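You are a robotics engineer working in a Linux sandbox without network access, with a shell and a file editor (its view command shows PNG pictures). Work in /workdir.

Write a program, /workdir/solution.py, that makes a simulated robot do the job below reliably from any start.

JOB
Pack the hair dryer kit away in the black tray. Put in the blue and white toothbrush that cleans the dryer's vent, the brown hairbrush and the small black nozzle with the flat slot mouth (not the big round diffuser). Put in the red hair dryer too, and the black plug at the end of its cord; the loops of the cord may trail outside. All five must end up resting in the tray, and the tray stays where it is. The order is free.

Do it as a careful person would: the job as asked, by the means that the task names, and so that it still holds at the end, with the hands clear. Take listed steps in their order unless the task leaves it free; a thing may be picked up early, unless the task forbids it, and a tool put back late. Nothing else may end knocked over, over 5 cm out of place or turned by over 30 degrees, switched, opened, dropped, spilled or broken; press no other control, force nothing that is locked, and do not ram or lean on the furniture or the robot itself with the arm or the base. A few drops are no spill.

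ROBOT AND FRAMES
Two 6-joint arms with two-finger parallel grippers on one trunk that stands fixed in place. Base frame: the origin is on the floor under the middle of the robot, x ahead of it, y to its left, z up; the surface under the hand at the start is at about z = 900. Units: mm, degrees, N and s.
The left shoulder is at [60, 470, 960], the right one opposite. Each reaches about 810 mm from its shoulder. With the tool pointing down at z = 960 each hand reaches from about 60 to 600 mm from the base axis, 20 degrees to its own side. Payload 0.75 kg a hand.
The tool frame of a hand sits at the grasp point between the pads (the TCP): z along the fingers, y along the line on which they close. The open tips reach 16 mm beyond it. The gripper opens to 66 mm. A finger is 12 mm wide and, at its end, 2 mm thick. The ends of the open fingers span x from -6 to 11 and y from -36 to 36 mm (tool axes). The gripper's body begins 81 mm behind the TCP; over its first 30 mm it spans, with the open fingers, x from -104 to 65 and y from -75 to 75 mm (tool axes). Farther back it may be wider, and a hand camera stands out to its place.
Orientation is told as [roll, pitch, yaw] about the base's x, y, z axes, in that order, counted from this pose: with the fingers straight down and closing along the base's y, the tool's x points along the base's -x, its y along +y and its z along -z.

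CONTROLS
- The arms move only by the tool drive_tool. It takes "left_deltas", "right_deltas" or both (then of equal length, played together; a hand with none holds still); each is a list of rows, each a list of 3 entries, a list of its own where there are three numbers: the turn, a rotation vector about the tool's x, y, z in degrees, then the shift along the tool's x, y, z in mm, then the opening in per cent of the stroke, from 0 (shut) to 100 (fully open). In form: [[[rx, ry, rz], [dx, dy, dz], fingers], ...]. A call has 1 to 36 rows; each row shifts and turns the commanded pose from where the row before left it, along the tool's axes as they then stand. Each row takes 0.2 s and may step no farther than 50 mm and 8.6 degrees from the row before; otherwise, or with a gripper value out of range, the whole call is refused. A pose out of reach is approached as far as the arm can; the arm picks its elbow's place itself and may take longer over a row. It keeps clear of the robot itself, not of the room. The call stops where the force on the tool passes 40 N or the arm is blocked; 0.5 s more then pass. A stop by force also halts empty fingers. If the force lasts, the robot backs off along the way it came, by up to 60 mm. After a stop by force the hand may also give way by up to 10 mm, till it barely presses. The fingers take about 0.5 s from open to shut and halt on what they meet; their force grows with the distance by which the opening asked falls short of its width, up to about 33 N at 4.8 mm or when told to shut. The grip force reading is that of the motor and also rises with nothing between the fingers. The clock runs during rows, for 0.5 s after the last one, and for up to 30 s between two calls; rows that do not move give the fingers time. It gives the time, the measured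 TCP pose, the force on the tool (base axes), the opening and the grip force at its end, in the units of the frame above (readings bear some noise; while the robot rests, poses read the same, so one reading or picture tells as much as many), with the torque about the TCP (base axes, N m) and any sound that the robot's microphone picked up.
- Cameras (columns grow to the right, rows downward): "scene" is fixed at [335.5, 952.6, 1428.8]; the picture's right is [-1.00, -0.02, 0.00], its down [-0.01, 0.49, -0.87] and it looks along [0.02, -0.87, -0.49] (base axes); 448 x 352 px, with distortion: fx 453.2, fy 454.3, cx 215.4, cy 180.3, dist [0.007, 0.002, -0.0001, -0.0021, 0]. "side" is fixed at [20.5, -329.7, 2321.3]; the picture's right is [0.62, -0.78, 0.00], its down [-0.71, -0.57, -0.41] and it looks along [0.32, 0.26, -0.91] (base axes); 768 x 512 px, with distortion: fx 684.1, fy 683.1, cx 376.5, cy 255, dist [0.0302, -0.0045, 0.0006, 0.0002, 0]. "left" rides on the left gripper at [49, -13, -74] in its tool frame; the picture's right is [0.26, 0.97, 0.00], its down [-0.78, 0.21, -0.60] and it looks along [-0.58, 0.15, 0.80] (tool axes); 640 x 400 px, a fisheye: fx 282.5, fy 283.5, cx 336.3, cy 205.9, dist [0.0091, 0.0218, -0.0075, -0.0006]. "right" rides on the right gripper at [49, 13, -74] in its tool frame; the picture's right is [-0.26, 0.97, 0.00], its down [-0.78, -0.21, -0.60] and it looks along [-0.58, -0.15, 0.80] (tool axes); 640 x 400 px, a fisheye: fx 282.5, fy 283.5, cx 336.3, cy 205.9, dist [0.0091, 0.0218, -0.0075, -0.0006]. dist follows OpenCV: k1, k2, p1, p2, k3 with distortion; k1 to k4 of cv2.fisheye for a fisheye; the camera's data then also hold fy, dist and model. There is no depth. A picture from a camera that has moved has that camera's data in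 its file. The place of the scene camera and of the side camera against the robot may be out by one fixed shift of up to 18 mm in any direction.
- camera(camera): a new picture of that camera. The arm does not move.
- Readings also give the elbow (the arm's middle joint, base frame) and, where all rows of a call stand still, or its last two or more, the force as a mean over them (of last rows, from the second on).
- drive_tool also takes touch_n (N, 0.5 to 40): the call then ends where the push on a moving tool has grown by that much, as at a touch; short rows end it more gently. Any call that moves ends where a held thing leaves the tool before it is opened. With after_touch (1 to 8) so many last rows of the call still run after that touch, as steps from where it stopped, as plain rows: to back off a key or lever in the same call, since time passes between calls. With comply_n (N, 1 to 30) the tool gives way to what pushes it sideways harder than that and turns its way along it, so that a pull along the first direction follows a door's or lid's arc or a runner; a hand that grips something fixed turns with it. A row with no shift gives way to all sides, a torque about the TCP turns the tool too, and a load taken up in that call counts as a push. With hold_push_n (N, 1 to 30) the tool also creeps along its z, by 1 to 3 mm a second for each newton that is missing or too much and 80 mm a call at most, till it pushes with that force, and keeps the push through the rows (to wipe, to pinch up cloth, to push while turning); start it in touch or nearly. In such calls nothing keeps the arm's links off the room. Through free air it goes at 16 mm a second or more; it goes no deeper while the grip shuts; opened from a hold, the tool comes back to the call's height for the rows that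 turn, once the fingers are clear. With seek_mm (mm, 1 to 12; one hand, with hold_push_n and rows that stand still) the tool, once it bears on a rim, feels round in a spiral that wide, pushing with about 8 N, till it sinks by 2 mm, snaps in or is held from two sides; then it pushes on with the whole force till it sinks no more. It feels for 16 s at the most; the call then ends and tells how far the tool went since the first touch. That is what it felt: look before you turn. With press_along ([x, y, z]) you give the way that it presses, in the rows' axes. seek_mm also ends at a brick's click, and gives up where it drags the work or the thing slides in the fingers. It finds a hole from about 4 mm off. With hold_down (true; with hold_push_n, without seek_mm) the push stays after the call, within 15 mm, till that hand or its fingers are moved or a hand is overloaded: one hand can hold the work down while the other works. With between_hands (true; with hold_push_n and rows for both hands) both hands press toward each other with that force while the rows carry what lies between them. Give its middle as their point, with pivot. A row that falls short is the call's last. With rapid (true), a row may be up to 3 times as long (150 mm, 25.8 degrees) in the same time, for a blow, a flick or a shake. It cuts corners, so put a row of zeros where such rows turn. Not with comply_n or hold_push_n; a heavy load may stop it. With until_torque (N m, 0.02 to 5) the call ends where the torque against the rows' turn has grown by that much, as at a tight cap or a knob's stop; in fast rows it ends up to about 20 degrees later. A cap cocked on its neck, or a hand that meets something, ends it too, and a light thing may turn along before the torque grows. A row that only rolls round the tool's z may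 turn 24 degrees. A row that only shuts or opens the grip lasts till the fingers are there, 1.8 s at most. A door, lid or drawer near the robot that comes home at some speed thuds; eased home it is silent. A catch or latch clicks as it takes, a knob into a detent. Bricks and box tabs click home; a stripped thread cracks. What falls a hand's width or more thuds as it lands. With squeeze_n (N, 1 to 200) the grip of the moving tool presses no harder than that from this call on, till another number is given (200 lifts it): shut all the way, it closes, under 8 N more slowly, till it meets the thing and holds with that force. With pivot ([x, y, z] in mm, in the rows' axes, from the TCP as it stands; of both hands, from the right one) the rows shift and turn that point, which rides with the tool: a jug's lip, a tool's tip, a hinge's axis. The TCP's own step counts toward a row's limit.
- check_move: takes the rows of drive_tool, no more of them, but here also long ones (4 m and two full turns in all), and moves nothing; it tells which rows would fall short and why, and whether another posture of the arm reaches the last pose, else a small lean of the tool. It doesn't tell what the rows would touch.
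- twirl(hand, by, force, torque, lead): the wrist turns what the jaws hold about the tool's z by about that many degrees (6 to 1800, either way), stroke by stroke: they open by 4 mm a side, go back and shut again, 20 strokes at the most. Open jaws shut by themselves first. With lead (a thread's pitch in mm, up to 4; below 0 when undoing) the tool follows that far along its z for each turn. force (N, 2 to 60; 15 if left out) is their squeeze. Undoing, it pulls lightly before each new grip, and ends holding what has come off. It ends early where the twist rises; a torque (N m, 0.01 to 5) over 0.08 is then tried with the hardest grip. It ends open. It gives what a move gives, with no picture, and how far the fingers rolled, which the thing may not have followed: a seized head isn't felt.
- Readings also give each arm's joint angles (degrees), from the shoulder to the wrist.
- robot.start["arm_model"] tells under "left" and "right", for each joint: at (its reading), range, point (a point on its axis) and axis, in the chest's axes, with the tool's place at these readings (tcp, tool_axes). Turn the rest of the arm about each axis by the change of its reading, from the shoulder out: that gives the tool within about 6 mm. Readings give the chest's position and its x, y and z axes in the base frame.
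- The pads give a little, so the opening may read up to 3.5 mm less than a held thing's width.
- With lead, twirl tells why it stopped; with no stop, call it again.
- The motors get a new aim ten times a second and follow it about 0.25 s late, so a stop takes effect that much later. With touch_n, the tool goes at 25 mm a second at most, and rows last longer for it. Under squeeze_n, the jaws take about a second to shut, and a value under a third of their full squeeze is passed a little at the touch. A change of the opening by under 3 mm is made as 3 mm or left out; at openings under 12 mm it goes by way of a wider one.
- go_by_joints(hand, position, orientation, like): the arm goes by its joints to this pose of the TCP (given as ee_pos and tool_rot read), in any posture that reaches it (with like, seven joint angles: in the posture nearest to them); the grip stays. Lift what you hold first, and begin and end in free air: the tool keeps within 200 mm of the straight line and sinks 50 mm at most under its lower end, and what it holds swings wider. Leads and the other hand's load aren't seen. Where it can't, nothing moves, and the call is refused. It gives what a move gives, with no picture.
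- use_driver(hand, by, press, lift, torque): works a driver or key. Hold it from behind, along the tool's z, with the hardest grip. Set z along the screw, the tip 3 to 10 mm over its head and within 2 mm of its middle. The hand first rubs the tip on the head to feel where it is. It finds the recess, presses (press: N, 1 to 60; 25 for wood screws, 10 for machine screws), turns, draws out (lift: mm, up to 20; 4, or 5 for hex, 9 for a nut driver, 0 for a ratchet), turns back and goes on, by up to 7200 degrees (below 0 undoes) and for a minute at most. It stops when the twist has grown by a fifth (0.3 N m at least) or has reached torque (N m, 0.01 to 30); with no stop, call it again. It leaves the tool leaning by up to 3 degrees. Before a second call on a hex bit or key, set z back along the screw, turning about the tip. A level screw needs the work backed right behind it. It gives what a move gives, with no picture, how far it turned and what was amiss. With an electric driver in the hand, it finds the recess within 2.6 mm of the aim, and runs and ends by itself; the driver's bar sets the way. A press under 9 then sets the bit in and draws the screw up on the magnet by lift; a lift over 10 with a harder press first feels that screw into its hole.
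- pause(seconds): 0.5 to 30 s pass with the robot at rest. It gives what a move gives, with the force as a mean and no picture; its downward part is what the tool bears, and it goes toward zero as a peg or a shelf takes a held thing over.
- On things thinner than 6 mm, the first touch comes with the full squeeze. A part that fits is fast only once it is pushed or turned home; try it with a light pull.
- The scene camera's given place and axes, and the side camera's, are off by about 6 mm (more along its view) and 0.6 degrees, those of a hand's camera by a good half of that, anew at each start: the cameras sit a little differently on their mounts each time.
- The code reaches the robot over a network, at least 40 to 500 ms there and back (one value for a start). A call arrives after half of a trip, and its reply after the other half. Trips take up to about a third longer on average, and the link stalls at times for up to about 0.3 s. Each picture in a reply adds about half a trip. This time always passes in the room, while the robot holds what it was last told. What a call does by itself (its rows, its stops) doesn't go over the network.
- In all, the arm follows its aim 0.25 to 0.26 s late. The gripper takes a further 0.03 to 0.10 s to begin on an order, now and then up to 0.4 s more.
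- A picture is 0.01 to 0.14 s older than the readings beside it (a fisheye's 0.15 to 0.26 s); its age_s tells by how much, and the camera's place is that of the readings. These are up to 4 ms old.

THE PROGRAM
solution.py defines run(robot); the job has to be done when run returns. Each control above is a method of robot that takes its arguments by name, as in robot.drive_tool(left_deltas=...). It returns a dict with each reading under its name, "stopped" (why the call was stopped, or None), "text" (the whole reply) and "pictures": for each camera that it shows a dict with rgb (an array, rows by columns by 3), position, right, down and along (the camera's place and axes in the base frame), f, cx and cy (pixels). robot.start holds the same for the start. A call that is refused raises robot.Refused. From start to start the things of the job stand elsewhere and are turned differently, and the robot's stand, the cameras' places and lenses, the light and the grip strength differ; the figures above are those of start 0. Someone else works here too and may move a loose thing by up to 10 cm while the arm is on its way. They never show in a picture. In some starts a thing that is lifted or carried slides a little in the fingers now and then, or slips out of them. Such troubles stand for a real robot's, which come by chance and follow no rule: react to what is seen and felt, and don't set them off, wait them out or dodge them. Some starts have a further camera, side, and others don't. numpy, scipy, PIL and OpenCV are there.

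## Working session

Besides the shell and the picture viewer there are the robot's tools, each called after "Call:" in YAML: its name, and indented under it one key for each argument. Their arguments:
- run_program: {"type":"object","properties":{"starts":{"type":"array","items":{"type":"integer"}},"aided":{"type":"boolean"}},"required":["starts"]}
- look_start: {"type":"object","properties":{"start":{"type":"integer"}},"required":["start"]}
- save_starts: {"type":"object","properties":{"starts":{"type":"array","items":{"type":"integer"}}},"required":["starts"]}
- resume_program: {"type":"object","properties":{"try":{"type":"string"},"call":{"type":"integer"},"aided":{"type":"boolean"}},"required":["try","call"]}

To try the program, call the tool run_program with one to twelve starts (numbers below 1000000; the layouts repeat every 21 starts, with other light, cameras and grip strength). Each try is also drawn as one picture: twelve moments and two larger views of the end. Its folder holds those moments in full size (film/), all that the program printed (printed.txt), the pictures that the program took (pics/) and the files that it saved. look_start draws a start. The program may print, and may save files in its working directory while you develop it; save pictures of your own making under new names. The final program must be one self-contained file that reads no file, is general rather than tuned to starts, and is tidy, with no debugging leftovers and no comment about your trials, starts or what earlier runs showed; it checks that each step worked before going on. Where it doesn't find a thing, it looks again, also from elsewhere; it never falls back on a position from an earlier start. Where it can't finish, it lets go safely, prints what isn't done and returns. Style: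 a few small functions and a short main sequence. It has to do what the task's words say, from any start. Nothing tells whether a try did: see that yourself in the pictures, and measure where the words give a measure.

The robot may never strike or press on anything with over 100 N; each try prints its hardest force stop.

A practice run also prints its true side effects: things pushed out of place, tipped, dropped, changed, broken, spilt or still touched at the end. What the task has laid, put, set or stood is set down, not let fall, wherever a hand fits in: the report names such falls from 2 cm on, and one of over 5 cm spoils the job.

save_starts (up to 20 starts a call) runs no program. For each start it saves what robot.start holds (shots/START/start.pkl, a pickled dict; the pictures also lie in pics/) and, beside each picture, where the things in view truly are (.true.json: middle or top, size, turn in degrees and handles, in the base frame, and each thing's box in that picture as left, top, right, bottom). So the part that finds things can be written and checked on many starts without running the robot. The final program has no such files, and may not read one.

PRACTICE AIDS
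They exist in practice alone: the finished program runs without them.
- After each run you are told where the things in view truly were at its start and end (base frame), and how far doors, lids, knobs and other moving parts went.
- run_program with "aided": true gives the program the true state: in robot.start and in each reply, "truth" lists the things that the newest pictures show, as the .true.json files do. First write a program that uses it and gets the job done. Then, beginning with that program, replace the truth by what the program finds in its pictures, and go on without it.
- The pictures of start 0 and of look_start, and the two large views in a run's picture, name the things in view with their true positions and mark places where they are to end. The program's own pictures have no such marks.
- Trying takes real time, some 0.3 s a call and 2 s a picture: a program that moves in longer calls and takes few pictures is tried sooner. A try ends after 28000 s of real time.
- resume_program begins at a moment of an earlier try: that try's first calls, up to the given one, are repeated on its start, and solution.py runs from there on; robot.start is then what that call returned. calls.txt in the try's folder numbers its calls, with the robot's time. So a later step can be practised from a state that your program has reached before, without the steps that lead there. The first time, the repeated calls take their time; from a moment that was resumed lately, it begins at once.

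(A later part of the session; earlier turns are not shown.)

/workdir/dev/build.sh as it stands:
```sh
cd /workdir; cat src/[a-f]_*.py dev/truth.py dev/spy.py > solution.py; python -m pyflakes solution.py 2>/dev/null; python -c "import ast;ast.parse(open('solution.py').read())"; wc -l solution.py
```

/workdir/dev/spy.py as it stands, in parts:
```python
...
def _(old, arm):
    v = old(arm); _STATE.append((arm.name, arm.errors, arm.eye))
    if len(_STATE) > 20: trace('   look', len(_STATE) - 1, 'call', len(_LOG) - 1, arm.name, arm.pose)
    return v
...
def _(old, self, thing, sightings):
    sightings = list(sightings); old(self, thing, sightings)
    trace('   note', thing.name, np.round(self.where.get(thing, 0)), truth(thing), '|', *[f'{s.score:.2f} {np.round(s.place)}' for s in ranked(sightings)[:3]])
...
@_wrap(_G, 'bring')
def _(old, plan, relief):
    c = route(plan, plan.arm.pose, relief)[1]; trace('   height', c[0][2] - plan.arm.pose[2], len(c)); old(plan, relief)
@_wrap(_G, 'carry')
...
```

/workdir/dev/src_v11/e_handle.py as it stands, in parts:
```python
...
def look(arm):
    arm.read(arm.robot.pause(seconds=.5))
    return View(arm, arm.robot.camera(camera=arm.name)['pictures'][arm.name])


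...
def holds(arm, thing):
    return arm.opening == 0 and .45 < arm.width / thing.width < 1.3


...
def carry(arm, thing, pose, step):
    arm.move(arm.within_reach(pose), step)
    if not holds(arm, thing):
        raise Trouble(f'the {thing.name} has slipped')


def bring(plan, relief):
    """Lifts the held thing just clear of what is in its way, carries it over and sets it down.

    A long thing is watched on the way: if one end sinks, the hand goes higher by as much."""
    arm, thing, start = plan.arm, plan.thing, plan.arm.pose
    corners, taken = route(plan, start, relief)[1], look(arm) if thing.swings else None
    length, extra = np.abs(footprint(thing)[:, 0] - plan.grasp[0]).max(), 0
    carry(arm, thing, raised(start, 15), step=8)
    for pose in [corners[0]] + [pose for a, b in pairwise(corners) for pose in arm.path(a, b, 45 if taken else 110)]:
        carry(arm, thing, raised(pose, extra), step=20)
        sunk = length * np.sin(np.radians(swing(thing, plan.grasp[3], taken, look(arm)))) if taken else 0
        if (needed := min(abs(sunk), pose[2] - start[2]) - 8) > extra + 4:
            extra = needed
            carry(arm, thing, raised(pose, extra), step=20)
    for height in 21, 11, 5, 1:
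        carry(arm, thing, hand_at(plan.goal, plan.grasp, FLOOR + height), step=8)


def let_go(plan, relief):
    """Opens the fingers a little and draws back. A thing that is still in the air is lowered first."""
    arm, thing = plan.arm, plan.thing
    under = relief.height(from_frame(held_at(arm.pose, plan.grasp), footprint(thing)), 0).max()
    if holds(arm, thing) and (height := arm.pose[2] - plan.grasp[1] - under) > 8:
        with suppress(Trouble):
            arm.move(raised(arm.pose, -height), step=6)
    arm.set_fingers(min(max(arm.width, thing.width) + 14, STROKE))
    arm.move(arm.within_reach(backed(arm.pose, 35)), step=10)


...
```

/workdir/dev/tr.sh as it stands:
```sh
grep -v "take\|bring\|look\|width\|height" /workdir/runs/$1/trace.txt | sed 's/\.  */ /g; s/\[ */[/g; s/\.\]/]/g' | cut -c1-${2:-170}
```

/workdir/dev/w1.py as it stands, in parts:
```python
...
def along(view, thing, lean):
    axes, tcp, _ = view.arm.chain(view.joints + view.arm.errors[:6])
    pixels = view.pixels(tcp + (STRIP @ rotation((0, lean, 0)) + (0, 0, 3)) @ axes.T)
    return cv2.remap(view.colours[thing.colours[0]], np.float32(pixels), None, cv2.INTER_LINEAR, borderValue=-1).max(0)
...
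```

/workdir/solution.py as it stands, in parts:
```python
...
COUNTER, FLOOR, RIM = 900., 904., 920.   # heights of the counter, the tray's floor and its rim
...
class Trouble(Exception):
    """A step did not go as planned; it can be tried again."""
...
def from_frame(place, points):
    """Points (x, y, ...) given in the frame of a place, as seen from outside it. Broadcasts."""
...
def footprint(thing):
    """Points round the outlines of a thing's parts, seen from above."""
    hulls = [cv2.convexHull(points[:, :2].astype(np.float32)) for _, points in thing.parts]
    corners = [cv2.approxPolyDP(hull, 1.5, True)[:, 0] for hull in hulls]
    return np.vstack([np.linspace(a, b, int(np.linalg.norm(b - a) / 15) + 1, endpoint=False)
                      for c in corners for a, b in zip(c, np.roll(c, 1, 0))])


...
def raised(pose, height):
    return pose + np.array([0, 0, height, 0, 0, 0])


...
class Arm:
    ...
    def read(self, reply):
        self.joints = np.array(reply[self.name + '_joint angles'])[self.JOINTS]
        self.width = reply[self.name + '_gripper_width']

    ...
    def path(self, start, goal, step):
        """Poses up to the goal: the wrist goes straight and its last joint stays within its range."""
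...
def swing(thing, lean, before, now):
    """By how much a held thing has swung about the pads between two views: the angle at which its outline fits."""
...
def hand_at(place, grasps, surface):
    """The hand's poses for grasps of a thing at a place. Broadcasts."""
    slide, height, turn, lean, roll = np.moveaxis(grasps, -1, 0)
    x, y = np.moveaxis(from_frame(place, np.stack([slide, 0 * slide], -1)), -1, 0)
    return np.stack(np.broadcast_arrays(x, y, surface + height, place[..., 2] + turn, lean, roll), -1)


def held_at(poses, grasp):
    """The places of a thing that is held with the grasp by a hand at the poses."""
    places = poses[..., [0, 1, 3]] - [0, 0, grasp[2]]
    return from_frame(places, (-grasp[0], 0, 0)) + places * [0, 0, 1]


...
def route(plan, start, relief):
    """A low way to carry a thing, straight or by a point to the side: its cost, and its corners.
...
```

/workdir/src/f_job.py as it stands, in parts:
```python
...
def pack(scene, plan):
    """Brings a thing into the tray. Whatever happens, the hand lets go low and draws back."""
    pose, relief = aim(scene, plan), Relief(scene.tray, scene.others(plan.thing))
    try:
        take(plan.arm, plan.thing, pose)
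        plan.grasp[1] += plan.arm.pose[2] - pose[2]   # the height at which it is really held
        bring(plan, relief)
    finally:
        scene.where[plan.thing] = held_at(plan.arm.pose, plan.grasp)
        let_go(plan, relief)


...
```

```bash
cd /workdir; cp -r src dev/src_v12; cp solution.py dev/solution_035.py; python - <<'E'
p='src/e_handle.py'; s=open(p).read()
a=s.index('def bring('); b=s.index('def let_go(')
s=s[:a]+'''def bring(plan, relief, spare):
    """Lifts the held thing just clear of what is in its way, carries it over and sets it down.

    A long thing is watched on the way: if one end sinks, the hand goes higher by as much, up to the spare height.
    If that is not enough, the thing has to be taken anew, or its end would push the tray along."""
    def sunk():
        length = np.abs(footprint(thing)[:, 0] - plan.grasp[0]).max()
        return length * abs(np.sin(np.radians(swing(thing, plan.grasp[3], taken, look(arm)))))

    arm, thing, start, extra = plan.arm, plan.thing, plan.arm.pose, 0
    corners, taken = route(plan, start, relief)[1], look(arm) if thing.swings else None
    carry(arm, thing, raised(start, 15), step=8)
    for pose in [corners[0]] + [pose for a, b in pairwise(corners) for pose in arm.path(a, b, 45 if taken else 110)]:
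        carry(arm, thing, raised(pose, extra), step=20)
        while taken and (needed := sunk() - 8) > extra + 4:
            if extra == spare:
                raise Trouble(f'the {thing.name} hangs too low in the fingers')
            extra = min(needed, spare)
            carry(arm, thing, raised(pose, extra), step=20)
    for height in 21, 11, 5, 1:
        carry(arm, thing, hand_at(plan.goal, plan.grasp, FLOOR + height), step=8)


'''+s[b:]
open(p,'w').write(s)
p='src/f_job.py'; s=open(p).read()
s=s.replace("        bring(plan, relief)\n","        bring(plan, relief, spare=18 + 8 * scene.tries[plan.thing])\n"); open(p,'w').write(s)
p='dev/spy.py'; s=open(p).read()
s=s.replace("def _(old, plan, relief):\n    c = route","def _(old, plan, relief, spare):\n    c = route").replace("len(c)); old(plan, relief)","len(c)); old(plan, relief, spare)"); open(p,'w').write(s)
E
bash dev/build.sh; grep -n "spare" solution.py
```

```text
1224 solution.py
912:def bring(plan, relief, spare):
915:    A long thing is watched on the way: if one end sinks, the hand goes higher by as much, up to the spare height.
927:            if extra == spare:
929:            extra = min(needed, spare)
1104:        bring(plan, relief, spare=18 + 8 * scene.tries[plan.thing])
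1199:def _(old, plan, relief, spare):
1200:    c = route(plan, plan.arm.pose, relief)[1]; trace('   height', c[0][2] - plan.arm.pose[2], len(c)); old(plan, relief, spare)
```

Call:
run_program:
  starts: [364,236,208,362]
  aided: true

```text
start 364: the program ran to its end; ended at 771 s after 465 calls; force stops 0; side effects: none; picture: runs/036_start364/film.png
truly, at the start (base frame, mm): toothbrush middle [558.0, 246.0, 908.0], turned 8.0 degrees; accessory tray middle [470.0, 30.0, 910.0], turned -90.0 degrees; hairbrush middle [543.0, 379.0, 920.0], turned -156.0 degrees; concentrator nozzle middle [293.0, 341.0, 928.0], turned -118.0 degrees; hair dryer plug middle [376.0, -140.0, 909.0], turned 92.0 degrees; hair dryer middle [600.0, -436.0, 921.0], turned 130.0 degrees; hair dryer cord middle [441.0, -316.0, 905.0]; comb middle [400.0, 950.0, 902.0], turned -90.0 degrees; outlet switch middle [646.0, 595.0, 1017.0], turned to -12.0 degrees (shut -12.0, open 12.0)
truly, at the end (base frame, mm): toothbrush middle [334.0, 49.0, 912.0], turned 100.0 degrees; accessory tray middle [470.0, 30.0, 910.0], turned -90.0 degrees; hairbrush middle [526.0, 111.0, 924.0], turned -9.0 degrees; concentrator nozzle middle [390.0, 69.0, 932.0], turned 24.0 degrees; hair dryer plug middle [338.0, -83.0, 913.0], turned 94.0 degrees; hair dryer middle [511.0, -13.0, 931.0], turned -104.0 degrees; hair dryer cord middle [413.0, -265.0, 910.0]; outlet switch middle [646.0, 595.0, 1017.0], turned to -12.0 degrees (shut -12.0, open 12.0)
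truly, parts that move: outlet switch turns from -12 (shut) to 12 (open) degrees: -12 at the start, -12 to -12 on the way, -12 at the end; fan wheel turns from 0 (shut) to 360 (open) degrees: 0 at the start, -1.9 to 0 on the way, -1.9 at the end; hair dryer switch slides from 0 (shut) to 22 (open) mm: 0 at the start, 0 to 0 on the way, 0 at the end
Trying again: the left arm was stopped in row 3 (left hand): the held thing left the tool; the commanded pose is now the measured one.
Done: all five things lie in the tray.

start 236: the program ran to its end; ended at 1050 s after 506 calls; force stops 0; side effects: none; picture: runs/036_start236/film.png
truly, at the start (base frame, mm): toothbrush middle [598.0, 285.0, 908.0], turned 19.0 degrees; accessory tray middle [520.0, 80.0, 910.0], turned -90.0 degrees; hairbrush middle [450.0, 491.0, 920.0], turned 152.0 degrees; concentrator nozzle middle [393.0, 263.0, 928.0], turned -174.0 degrees; hair dryer plug middle [426.0, -90.0, 909.0], turned 92.0 degrees; hair dryer middle [650.0, -386.0, 921.0], turned 130.0 degrees; hair dryer cord middle [491.0, -266.0, 905.0]
truly, at the end (base frame, mm): toothbrush middle [388.0, 115.0, 912.0], turned 70.0 degrees; accessory tray middle [520.0, 80.0, 910.0], turned -90.0 degrees; hairbrush middle [580.0, 165.0, 924.0], turned -9.0 degrees; concentrator nozzle middle [420.0, 49.0, 932.0], turned 62.0 degrees; hair dryer plug middle [396.0, -9.0, 912.0], turned 92.0 degrees; hair dryer middle [527.0, 43.0, 930.0], turned -104.0 degrees; hair dryer cord middle [455.0, -206.0, 910.0]; outlet switch middle [696.0, 645.0, 1017.0], turned to -12.0 degrees (shut -12.0, open 12.0)
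truly, parts that move: outlet switch turns from -12 (shut) to 12 (open) degrees: -12 at the start, -12 to -12 on the way, -12 at the end; hair dryer switch slides from 0 (shut) to 22 (open) mm: 0 at the start, 0 to 0 on the way, 0 at the end; fan wheel turns from 0 (shut) to 360 (open) degrees: -1.4 at the start, -1.4 to 0.5 on the way, -0.1 at the end
Trying again: the hairbrush hangs too low in the fingers.
Trying again: the hairbrush is not where it was.
Done: all five things lie in the tray.

start 208: the program ran to its end; ended at 829 s after 484 calls; force stops 0; side effects: none; picture: runs/036_start208/film.png
truly, at the start (base frame, mm): toothbrush middle [514.0, 274.0, 908.0], turned -164.0 degrees; accessory tray middle [470.0, 30.0, 910.0], turned -90.0 degrees; hairbrush middle [421.0, 403.0, 920.0], turned 19.0 degrees; concentrator nozzle middle [292.0, 237.0, 928.0], turned -157.0 degrees; hair dryer plug middle [376.0, -140.0, 909.0], turned 92.0 degrees; hair dryer middle [600.0, -436.0, 921.0], turned 130.0 degrees; hair dryer cord middle [440.0, -316.0, 905.0]
truly, at the end (base frame, mm): toothbrush middle [510.0, 118.0, 912.0], turned 0.0 degrees; accessory tray middle [470.0, 30.0, 910.0], turned -90.0 degrees; hairbrush middle [396.0, 37.0, 924.0], turned 119.0 degrees; concentrator nozzle middle [367.0, -34.0, 932.0], turned -28.0 degrees; hair dryer plug middle [350.0, -84.0, 914.0], turned 90.0 degrees; hair dryer middle [537.0, 8.0, 932.0], turned -97.0 degrees; hair dryer cord middle [432.0, -271.0, 910.0]
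truly, parts that move: fan wheel turns from 0 (shut) to 360 (open) degrees: 0 at the start, -0.2 to 0.1 on the way, 0.1 at the end; hair dryer switch slides from 0 (shut) to 22 (open) mm: 0 at the start, 0 to 0 on the way, 0 at the end; outlet switch turns from -12 (shut) to 12 (open) degrees: -12 at the start, -12 to -12 on the way, -12 at the end
Trying again: the left arm was stopped in row 3 (left hand): the held thing left the tool; the commanded pose is now the measured one.
Done: all five things lie in the tray.

start 362: the program ran to its end; ended at 920 s after 569 calls; force stops 0; side effects: none; picture: runs/036_start362/film.png
truly, at the start (base frame, mm): toothbrush middle [598.0, 285.0, 908.0], turned 19.0 degrees; accessory tray middle [520.0, 80.0, 910.0], turned -90.0 degrees; hairbrush middle [450.0, 491.0, 920.0], turned 152.0 degrees; concentrator nozzle middle [393.0, 263.0, 928.0], turned -174.0 degrees; hair dryer plug middle [426.0, -90.0, 909.0], turned 92.0 degrees; hair dryer middle [650.0, -386.0, 921.0], turned 130.0 degrees; comb middle [450.0, 1000.0, 902.0], turned -90.0 degrees; hair dryer cord middle [491.0, -266.0, 905.0]
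truly, at the end (base frame, mm): toothbrush middle [431.0, 102.0, 912.0], turned -70.0 degrees; accessory tray middle [519.0, 92.0, 910.0], turned -90.0 degrees; hairbrush middle [570.0, 159.0, 924.0], turned -9.0 degrees; concentrator nozzle middle [390.0, 69.0, 932.0], turned -123.0 degrees; hair dryer plug middle [413.0, 4.0, 912.0], turned 89.0 degrees; hair dryer middle [541.0, 36.0, 930.0], turned -107.0 degrees; hair dryer cord middle [457.0, -205.0, 909.0]; outlet switch middle [696.0, 645.0, 1017.0], turned to -12.0 degrees (shut -12.0, open 12.0)
truly, parts that move: outlet switch turns from -12 (shut) to 12 (open) degrees: -12 at the start, -12 to -12 on the way, -12 at the end; fan wheel turns from 0 (shut) to 360 (open) degrees: 0 at the start, -1.6 to 0 on the way, -0.5 at the end; hair dryer switch slides from 0 (shut) to 22 (open) mm: 0 at the start, 0 to 0 on the way, 0 at the end; right grey cupboard door turns from 0 (shut) to 108 (open) degrees: 0 at the start, 0 to 0 on the way, 0 at the end
Trying again: the hairbrush hangs too low in the fingers.
Trying again: the toothbrush is not where it was.
Done: all five things lie in the tray.
```

```bash
cd /workdir; for s in 364 236 208 362; do echo == $s; grep -E "PLAN|TROUBLE|swing|   tray|width" runs/036_start$s/trace.txt | sed 's/\.  */ /g; s/\[ */[/g; s/\.\]/]/g' | awk '/swing/{printf "%s/%s(z%s,t%s) ", $3,$9,$11,$13; next}{print}' | cut -c1-600; done
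```

```text
== 364
PLAN plug right 6.1 grasp [0 14.9 180 5 0 ] goal [354.3 -45.4 150.5] [-120 -80 150.5]
   width 24.2
   tray [473.1  35.2   0.3] 956 TRUE [470 30 0]
PLAN hair dryer right 13.0 grasp [0 23.7  0 35 4 ] goal [483.2   5.3  70.3] [10 -30 70.3]
   width 32.0
   tray [473.7  35.1   0.4] 869 TRUE [470 30 0]
PLAN hairbrush left 33.9 grasp [8 22.5  0 5 -8 ] goal [493.1 125.3 350.4] [20 90 350.4]
   width 23.2
0/3(z962.0,t966.2) 0/4(z952.0,t956.4) 2/4(z955.0,t959.7) 2/3(z956.0,t960.9) 2/4(z956.0,t960.1) 2/4(z955.0,t958.6) 2/4(z957.0,t961.5) 2/4(z956.0,t960.4) 2/4(z957.0,t961.7) 2/4(z955.0,t960.0) 2/4(z955.0,t961.0) 2/5(z955.0,t959.7) 2/4(z955.0,t959.8) 2/4(z956.0,t960.7) 4/4(z956.0,t961.5) 4/5(z955.0,t960.7) 4/4(z954.0,t959.9) 4/5(z957.0,t961.7) 4/4(z954.0,t960.0) 4/4(z961.0,t966.4) TROUBLE the left arm was stopped in row 3 (left hand): the held thing left the tool; the commanded pose is now the measured one.
   tray [473.7  35.9   0.7] 759 TRUE [470 30 0]
PLAN hairbrush left 20.7 grasp [8 22.5  0 5 -8 ] goal [492.6 126.1 350.7] [20 90 350.7]
   width 23.8
0/2(z957.0,t959.7) 0/2(z961.0,t962.5) 0/2(z956.0,t958.5) 2/2(z956.0,t958.5) 2/2(z954.0,t956.9)    tray [474 35.9   0.6] 937 TRUE [470 30 0]
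PLAN toothbrush left 1.5 grasp [0 14 180 0 0] goal [344.2  24.5 100.6] [-130 -10 100.6]
   width 14.0
0/6(z944.0,t950.7) 0/6(z946.0,t953.3) 0/6(z947.0,t953.6) 0/6(z947.0,t953.9) 0/6(z947.0,t953.8) 0/6(z948.0,t954.6) 0/6(z947.0,t953.4) 0/6(z948.0,t953.4) 0/5(z948.0,t954.8) 0/5(z953.0,t959.4) 0/6(z947.0,t953.5) -6/6(z948.0,t955.0) -6/6(z950.0,t957.0) -6/6(z953.0,t959.8) -6/6(z950.0,t957.2) -6/6(z952.0,t958.5) -6/6(z952.0,t958.9) -6/6(z950.0,t956.9) -6/6(z951.0,t958.0)    tray [474.2  35.7   0.5] 969 TRUE [470 30 0]
PLAN nozzle left 0.0 grasp [0 19 0 0 0] goal [393.9  74.9 210.5] [-80 40 210.5]
   width 47.0
   tray [474.2  35.6   0.6] 962 TRUE [470 30 0]
== 236
PLAN plug right 13.0 grasp [0 18.3 180 20 4 ] goal [406.3   1.3 180 ] [-120 -80 180]
   width 23.1
   tray [526.4  81.1  -0 ] 962 TRUE [520 80 0]
PLAN hair dryer right 24.9 grasp [0 31.8  0 40 20 ] goal [496.3  11.1  65 ] [-30 -70 65]
   width 35.4
   tray [526.6  81.1  -0.2] 753 TRUE [520 80 0]
PLAN hair dryer left 16.9 grasp [0 32.5   0 -5 -28 ] goal [496.5  51.2  69.8] [-30 -30 69.8]
   width 33.5
   tray [525.6  81.4   0.1] 950 TRUE [520 80 0]
PLAN hairbrush left 14.9 grasp [0 23.3  0 10 -8 ] goal [545.4 171.5 350.1] [20 90 350.1]
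   width 24.4
10/11(z949.0,t958.0) 12/11(z965.0,t975.2) 10/11(z970.0,t980.1) 12/12(z970.0,t980.5) 12/11(z972.0,t982.1) 12/12(z970.0,t980.6) 18/16(z965.0,t979.9) 18/16(z968.0,t983.6) TROUBLE the hairbrush hangs too low in the fingers.
   tray [526.2  81.5   0.1] 757 TRUE [520 80 0]
PLAN hairbrush left 14.9 grasp [0 22.1  0 15 -4 ] goal [546.1 171.6 350.1] [20 90 350.1]
TROUBLE the hairbrush is not where it was.
PLAN hairbrush left 15.7 grasp [0 22.1  0 15 -4 ] goal [546.1 171.6 350.1] [20 90 350.1]
   width 24.4
0/3(z958.0,t958.4) 0/3(z956.0,t956.3) 0/3(z956.0,t957.3) 0/3(z955.0,t956.7) 0/3(z956.0,t957.1) 2/3(z956.0,t956.6) 2/3(z956.0,t957.5) 2/3(z956.0,t957.9) 2/3(z957.0,t957.8) 2/3(z955.0,t957.8) 2/3(z954.0,t956.2) 2/3(z956.0,t959.1) 2/3(z951.0,t953.6) 2/4(z956.0,t959.4) 2/3(z951.0,t954.1) 2/3(z956.0,t958.7) 2/4(z954.0,t957.2) 2/4(z954.0,t957.1) 4/4(z953.0,t956.7) 4/4(z953.0,t957.0) 4/4(z952.0,t956.1) 4/4(z953.0,t956.9) 4/4(z953.0,t957.5)    tray [525.9  81.7   0.1] 925 TRUE [520 80 0]
PLAN toothbrush left 14.4 grasp [0 15.7  0 10 0 ] goal [385.9  91.4  70.1] [-140 10 70.1]
   width 13.4
0/2(z955.0,t960.6) 0/2(z947.0,t952.4) 0/2(z950.0,t955.2) 0/3(z950.0,t955.1) 2/2(z951.0,t956.9) 2/3(z950.0,t955.8) 0/2(z950.0,t955.8) 0/2(z951.0,t956.8) 0/2(z952.0,t958.4) 0/2(z950.0,t956.1) 0/2(z949.0,t955.0) 0/2(z949.0,t955.9) 0/2(z950.0,t956.2)    tray [526.1  81.6   0 ] 822 TRUE [520 80 0]
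PLAN nozzle left 7.5 grasp [0 22.8  0 15 4 ] goal [426.1  51.5 240 ] [-100 -30 240]
   width 46.8
   tray [526.5  81.7   0 ] 905 TRUE [520 80 0]
== 208
PLAN plug right 5.8 grasp [0 14.9 180 5 0 ] goal [358.5 -52.2 159.5] [-110 -80 159.5]
   width 24.0
   tray [469.2  26.6  -0.6] 966 TRUE [470 30 0]
PLAN hair dryer right 12.8 grasp [0 23.7  0 35 -4 ] goal [499 6.3  74.4] [30 -20 74.4]
   width 34.8
   tray [469.2  26.6  -0.7] 796 TRUE [470 30 0]
PLAN hairbrush left 7.7 grasp [0 20.3 180 15 0 ] goal [409 7.4 119.3] [-60 -20 119.3]
   width 23.8
TROUBLE the left arm was stopped in row 3 (left hand): the held thing left the tool; the commanded pose is now the measured one.
   tray [469.5  27 -0.6] 813 TRUE [470 30 0]
PLAN hairbrush left 7.8 grasp [0 20.3 180 15 0 ] goal [409.3   7.7 119.4] [-60 -20 119.4]
   width 23.5
0/3(z956.0,t955.1) 0/2(z961.0,t959.3) 0/2(z956.0,t955.0) 0/3(z955.0,t954.1) 0/2(z956.0,t955.5) 0/3(z951.0,t950.0) 0/3(z953.0,t952.2) 0/2(z957.0,t956.3) 0/2(z957.0,t956.1) 2/2(z957.0,t956.2) 2/1(z961.0,t959.2) 2/2(z954.0,t952.9) 2/2(z958.0,t957.3) 2/1(z957.0,t956.4) 2/2(z955.0,t953.6) 2/2(z956.0,t954.7) 0/2(z956.0,t955.5) 2/2(z956.0,t955.0) 2/2(z956.0,t954.8) 0/2(z956.0,t954.2) 0/2(z957.0,t955.6) 0/2(z956.0,t954.4) 0/2(z956.0,t954.8)    tray [469.5  27.3  -0.5] 966 TRUE [470 30 0]
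PLAN toothbrush left 11.7 grasp [-50 15.7 180 10 0 ] goal [480.2 117.3  -0.5] [10 90 -0.5]
   width 13.0
0/4(z941.0,t948.6) 0/4(z948.0,t957.3) 0/4(z941.0,t948.4) 0/4(z948.0,t956.4) 0/4(z950.0,t958.2) 0/4(z944.0,t952.6) 0/4(z946.0,t953.9) 0/4(z946.0,t955.0) 0/4(z941.0,t949.1) 0/4(z947.0,t956.0) 0/3(z940.0,t947.0) 0/4(z950.0,t959.3) -2/3(z943.0,t951.4) 0/4(z951.0,t959.3) 0/3(z941.0,t949.2) 0/4(z947.0,t955.0) 0/4(z947.0,t955.4) 0/4(z947.0,t954.9) 0/3(z945.0,t953.3) 0/4(z945.0,t952.9) 0/3(z945.0,t953.6) 0/3(z946.0,t954.8) 0/4(z946.0,t953.4) 0/3(z946.0,t953.8) 2/3(z945.0,t953.3) 2/3(z946.0,t954.5) 2/3(z945.0,t953.3) 0/3(z937.0,t946.2) 0/3(z943.0,t951.8)    tray [469.5  27.2  -0.6] 856 TRUE [470 30 0]
PLAN nozzle left 3.5 grasp [0 20.8 180 20 0 ] goal [358.9 -31.8 149.4] [-110 -60 149.4]
   width 46.2
   tray [469.5  27.2  -0.5] 957 TRUE [470 30 0]
== 362
PLAN plug right 21.0 grasp [0 17.1 180 25 0 ] goal [426.9   1.2 190.1] [-100 -80 190.1]
   width 23.7
   tray [526.7  81 0.1] 944 TRUE [520 80 0]
PLAN hair dryer right 30.5 grasp [0 33.5  0 40 24 ] goal [516.9   1 60.1] [-10 -80 60.1]
   width 36.1
   tray [526.6  80.7   0 ] 760 TRUE [520 80 0]
PLAN hair dryer right 32.3 grasp [0 30 0 40 -16] goal [516.6  40.7  65 ] [-10 -40 65]
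   width 33.6
   tray [526.7  80.9   0.1] 782 TRUE [520 80 0]
PLAN hairbrush left 14.9 grasp [0 22.1  0 15 -4 ] goal [546.6 170.9 350.1] [20 90 350.1]
   width 24.6
0/3(z957.0,t959.6) 0/3(z953.0,t956.4) 0/4(z957.0,t960.1) 2/3(z955.0,t957.7) 2/4(z956.0,t959.1) 2/3(z952.0,t954.8) 2/4(z956.0,t959.7) 12/11(z949.0,t959.9) 12/10(z966.0,t976.5) 12/11(z971.0,t982.3) 12/11(z972.0,t982.5) 14/11(z968.0,t979.4) 12/11(z971.0,t981.8) 14/12(z974.0,t985.2) 14/12(z973.0,t984.2) 14/12(z972.0,t984.2) 14/12(z972.0,t983.7) 6/12(z971.0,t983.1) 6/12(z972.0,t985.0) 6/13(z970.0,t983.0) 6/13(z970.0,t983.4) 6/13(z972.0,t984.7) 6/13(z970.0,t983.6) 16/14(z970.0,t984.2) TROUBLE the hairbrush hangs too low in the fingers.
   tray [526.6  81.1  -0 ] 665 TRUE [520 80 0]
PLAN hairbrush left 36.0 grasp [0 26.6   0 35 -12 ] goal [546.6 171 350 ] [20 90 350]
   width 22.3
0/13(z973.0,t964.8) 0/13(z975.0,t966.9) 0/13(z971.0,t962.9) 0/13(z970.0,t962.4) 0/13(z971.0,t963.4) 0/13(z972.0,t964.8)    tray [526.1  94.1   0.4] 855 TRUE [519 92 0]
PLAN toothbrush left 10.8 grasp [0 15.7  0 10 0 ] goal [425.8 133.4 290.4] [-100 40 290.4]
TROUBLE the toothbrush is not where it was.
PLAN toothbrush left 11.8 grasp [0 14 180 0 0] goal [425.8 133.4 290.4] [-100 40 290.4]
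   width 13.6
0/3(z951.0,t955.2) 0/3(z952.0,t956.7) 0/3(z950.0,t954.5) 0/3(z949.0,t953.1) 0/3(z949.0,t954.0) 0/3(z949.0,t953.6) 0/3(z950.0,t954.3) 0/3(z949.0,t953.4) 0/3(z950.0,t954.9) 0/3(z949.0,t952.8) 0/3(z950.0,t954.5) 0/3(z950.0,t954.0) 0/3(z949.0,t954.1) 0/3(z949.0,t953.3) 0/3(z949.0,t954.1) 0/3(z950.0,t955.1) 0/3(z949.0,t953.6) 0/3(z949.0,t953.2) 0/3(z945.0,t949.5) 0/3(z949.0,t953.8) 0/3(z950.0,t954.8) 0/3(z949.0,t953.4) 2/3(z949.0,t954.8) 2/2(z949.0,t954.1) 0/2(z949.0,t953.4) 2/2(z950.0,t955.0) 0/2(z949.0,t954.2) 0/2(z949.0,t954.5) 0/2(z949.0,t953.9) 0/2(z949.0,t954.1) 0/2(z949.0,t954.2) 0/2(z948.0,
PLAN nozzle left 18.0 grasp [0 21.3 -25 -10 -4 ] goal [396.1  72.8  60.3] [-130 -20 60.3]
   width 46.9
   tray [525.7  93.6   0.5] 1005 TRUE [519 92 0]
```

```bash
cd /workdir; bash dev/tr.sh 036_start236 | grep -v swing | sed -n '/hangs too low/,/PLAN toothbrush/p' | head -20; bash dev/tr.sh 036_start362 | grep -v swing | sed -n '/hangs too low/,/PLAN nozzle/p' | head -20; grep -n "look\|TROUBLE\|PLAN" runs/036_start362/trace.txt | sed -n '/hangs too low/,/PLAN toothbrush/p' | head -22
```

```text
TROUBLE the hairbrush hangs too low in the fingers.
   tray [526.2  81.5   0.1] 757 TRUE [520 80 0]
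   note hair dryer [504 45 68] TRUE [495 47 67] | 0.63 [504 45 68] 0.62 [503 46 67] 0.33 [588 141 -116]
   note hairbrush [511 443 126] TRUE [501 447 126] | 0.64 [511 443 126] 0.64 [511 443 126] 0.18 [530 419 -54]
   note plug [404 -10 -180] TRUE [396 -9 -178] | 0.59 [404 -10 -180] 0.59 [404 -10 -180] 0.21 [470 -116 124]
PLAN hairbrush left 14.9 grasp [0 22.1  0 15 -4 ] goal [546.1 171.6 350.1] [20 90 350.1]
   note hairbrush [512 443 126] TRUE [501 447 126] | 0.63 [512 443 126] 0.63 [512 443 126] 0.18 [526 428 -62]
   note hairbrush [551 502 122] TRUE [552 492 120] | 0.38 [551 502 122] 0.26 [582 454 -58] 0.16 [405 407 -156]
TROUBLE the hairbrush is not where it was.
PLAN hairbrush left 15.7 grasp [0 22.1  0 15 -4 ] goal [546.1 171.6 350.1] [20 90 350.1]
   note hairbrush [563 487 120] TRUE [552 492 120] | 0.61 [563 487 120] 0.52 [558 494 120] 0.19 [474 605 -46]
   note hairbrush [563 487 120] TRUE [552 492 120] | 0.67 [563 487 120] 0.67 [563 487 120] 0.21 [571 473 -70]
   tray [525.9  81.7   0.1] 925 TRUE [520 80 0]
   note hair dryer [503 46 68] TRUE [495 47 67] | 0.52 [503 46 68] 0.51 [503 45 68] 0.24 [596 136 -120]
   note hairbrush [549 171 -8] TRUE [550 170 -9] | 0.75 [549 171 -8] 0.74 [549 172 -8] 0.28 [523 176 170]
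   note plug [403 -8 -178] TRUE [396 -9 -177] | 0.56 [403 -8 -178] 0.56 [403 -8 -178] 0.25 [500 28 42]
PLAN toothbrush left 14.4 grasp [0 15.7  0 10 0 ] goal [385.9  91.4  70.1] [-140 10 70.1]
TROUBLE the hairbrush hangs too low in the fingers.
   tray [526.6  81.1  -0 ] 665 TRUE [520 80 0]
   note hair dryer [520 34 68] TRUE [511 36 66] | 0.58 [520 34 68] 0.58 [521 34 68] 0.31 [607 127 -118]
   note hairbrush [565 235 16] TRUE [560 236 14] | 0.77 [565 235 16] 0.76 [565 235 16] 0.29 [577 205 42]
   note plug [423 -5 -180] TRUE [415 -5 179] | 0.55 [423 -5 -180] 0.53 [422 -6 176] 0.41 [364 -5 0]
PLAN hairbrush left 36.0 grasp [0 26.6   0 35 -12 ] goal [546.6 171 350 ] [20 90 350]
   note hairbrush [565 237 14] TRUE [560 236 14] | 0.71 [565 237 14] 0.71 [565 236 14] 0.28 [542 228 -160]
   note hairbrush [565 237 14] TRUE [560 236 14] | 0.64 [565 237 14] 0.64 [565 237 14] 0.30 [543 231 -158]
   tray [526.1  94.1   0.4] 855 TRUE [519 92 0]
   note hair dryer [517 41 64] TRUE [509 43 64] | 0.51 [517 41 64] 0.50 [518 41 66] 0.25 [602 129 -124]
   note hairbrush [539 166 -8] TRUE [540 164 -9] | 0.73 [539 166 -8] 0.73 [539 166 -8] 0.29 [527 169 -176]
   note nozzle [398 266 6] TRUE [393 263 -174] | 0.87 [398 266 6] 0.87 [398 266 6] 0.87 [397 266 6]
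   note plug [421 4 178] TRUE [413 4 179] | 0.59 [421 4 178] 0.58 [422 2 174] 0.47 [363 6 -2]
PLAN toothbrush left 10.8 grasp [0 15.7  0 10 0 ] goal [425.8 133.4 290.4] [-100 40 290.4]
   note toothbrush [514 338 42] TRUE [514 342 41] | 0.79 [514 338 42] 0.67 [506 331 -140] 0.35 [687 187 -176]
TROUBLE the toothbrush is not where it was.
PLAN toothbrush left 11.8 grasp [0 14 180 0 0] goal [425.8 133.4 290.4] [-100 40 290.4]
   note toothbrush [514 338 42] TRUE [514 342 41] | 0.82 [514 338 42] 0.81 [510 334 42] 0.67 [525 348 -140]
   note toothbrush [514 338 42] TRUE [514 342 41] | 0.82 [514 338 42] 0.82 [512 338 42] 0.70 [524 347 -140]
   tray [526 93.5   0.3] 856 TRUE [519 92 0]
170:TROUBLE the hairbrush hangs too low in the fingers.
171:   look 71 call 287 left [ 531.9  233.5 1025.9   16.1   15.3   -4. ]
172:   look 72 call 290 left [ 354.4  100.  1112.6  -10.    20.4    0.5]
173:   look 73 call 293 left [ 446.6  139.2 1090.1  -75.1   12.2   -0.2]
174:   look 74 call 296 left [ 447.2  161.8 1078.1 -129.9    0.1    9.5]
175:   look 75 call 299 left [ 486.5  211.2 1091.5  -30.    25.5   -0.3]
179:   look 76 call 303 right [ 406.2  -32.6 1016.8   51.8    8.9   -0.9]
181:PLAN hairbrush left 36.0 grasp [  0.   26.6   0.   35.  -12. ] goal [546.6 171.  350. ] [ 20.  90. 350.]
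182:   look 77 call 307 left [ 493.3  239.3 1021.7   16.2   34.9  -11.6]
184:   look 78 call 310 left [525.4 236.8 978.2  14.   35.1 -11.6]
189:   look 79 call 317 left [567.1 235.9 928.   14.2  35.3 -12.3]
192:   look 80 call 321 left [565.8 236.2 964.8  14.2  35.  -12.3]
195:   look 81 call 324 left [566.  222.  966.9   9.3  35.9 -12.6]
198:   look 82 call 327 left [561.3 210.6 962.9   4.6  35.  -12. ]
201:   look 83 call 330 left [556.  196.  962.4  -0.1  34.9 -11.7]
204:   look 84 call 333 left [552.7 184.2 963.4  -5.2  35.  -12.1]
207:   look 85 call 336 left [547.  170.1 964.8 -10.2  35.5 -12.1]
213:   look 86 call 346 left [ 483.7  202.  1025.6  -10.1   35.1  -11.8]
214:   look 87 call 349 left [ 356.6   99.6 1110.9   -9.8   20.5    0.4]
215:   look 88 call 352 left [ 446.   139.6 1088.9  -75.1   12.    -0.4]
216:   look 89 call 355 left [ 447.7  161.8 1077.1 -130.1   -0.     9.9]
217:   look 90 call 358 left [ 485.9  211.7 1090.7  -29.8   25.1   -0.1]
```

```bash
cd /workdir; python - <<'E'
p='src/e_handle.py'; s=open(p).read()
s=s.replace('''def bring(plan, relief, spare):''','''def ground(plan, relief, margin):
    """The greatest height under the held thing and within the margin round it."""
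    return relief.height(from_frame(held_at(plan.arm.pose, plan.grasp), footprint(plan.thing)), margin).max()


def bring(plan, relief, spare):''')
s=s.replace('''    A long thing is watched on the way: if one end sinks, the hand goes higher by as much, up to the spare height.
    If that is not enough, the thing has to be taken anew, or its end would push the tray along."""''','''    A long thing is watched on the way, since a hanging end would push the tray along: the hand goes higher by as much
    as it sinks. If that gets too high (over the free counter: more than the spare height), it has to be taken anew."""''')
s=s.replace('''            if extra == spare:
''','''            if needed > (spare if ground(plan, relief, 22) == COUNTER else 34):
''').replace("extra = min(needed, spare)","extra = needed")
s=s.replace('''    under = relief.height(from_frame(held_at(arm.pose, plan.grasp), footprint(thing)), 0).max()
    if holds(arm, thing) and (height := arm.pose[2] - plan.grasp[1] - under) > 8:''','''    if holds(arm, thing) and (height := arm.pose[2] - plan.grasp[1] - ground(plan, relief, 0)) > 8:''')
open(p,'w').write(s)
p='src/f_job.py'; s=open(p).read()
s=s.replace("spare=18 + 8 *","spare=6 + 8 *"); open(p,'w').write(s)
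E
bash dev/build.sh; sed -n '/^def ground/,/^def push(/p' solution.py; awk 'length>120' src/*.py | wc -l
```

```text
1228 solution.py
def ground(plan, relief, margin):
    """The greatest height under the held thing and within the margin round it."""
    return relief.height(from_frame(held_at(plan.arm.pose, plan.grasp), footprint(plan.thing)), margin).max()


def bring(plan, relief, spare):
    """Lifts the held thing just clear of what is in its way, carries it over and sets it down.

    A long thing is watched on the way, since a hanging end would push the tray along: the hand goes higher by as much
    as it sinks. If that gets too high (over the free counter: more than the spare height), it has to be taken anew."""
    def sunk():
        length = np.abs(footprint(thing)[:, 0] - plan.grasp[0]).max()
        return length * abs(np.sin(np.radians(swing(thing, plan.grasp[3], taken, look(arm)))))

    arm, thing, start, extra = plan.arm, plan.thing, plan.arm.pose, 0
    corners, taken = route(plan, start, relief)[1], look(arm) if thing.swings else None
    carry(arm, thing, raised(start, 15), step=8)
    for pose in [corners[0]] + [pose for a, b in pairwise(corners) for pose in arm.path(a, b, 45 if taken else 110)]:
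        carry(arm, thing, raised(pose, extra), step=20)
        while taken and (needed := sunk() - 8) > extra + 4:
            if needed > (spare if ground(plan, relief, 22) == COUNTER else 34):
                raise Trouble(f'the {thing.name} hangs too low in the fingers')
            extra = needed
            carry(arm, thing, raised(pose, extra), step=20)
    for height in 21, 11, 5, 1:
        carry(arm, thing, hand_at(plan.goal, plan.grasp, FLOOR + height), step=8)


def let_go(plan, relief):
    """Opens the fingers a little and draws back. A thing that is still in the air is lowered first."""
    arm, thing = plan.arm, plan.thing
    if holds(arm, thing) and (height := arm.pose[2] - plan.grasp[1] - ground(plan, relief, 0)) > 8:
        with suppress(Trouble):
            arm.move(raised(arm.pose, -height), step=6)
    arm.set_fingers(min(max(arm.width, thing.width) + 14, STROKE))
    arm.move(arm.within_reach(backed(arm.pose, 35)), step=10)


def push(arm, pose, shift):
0
```

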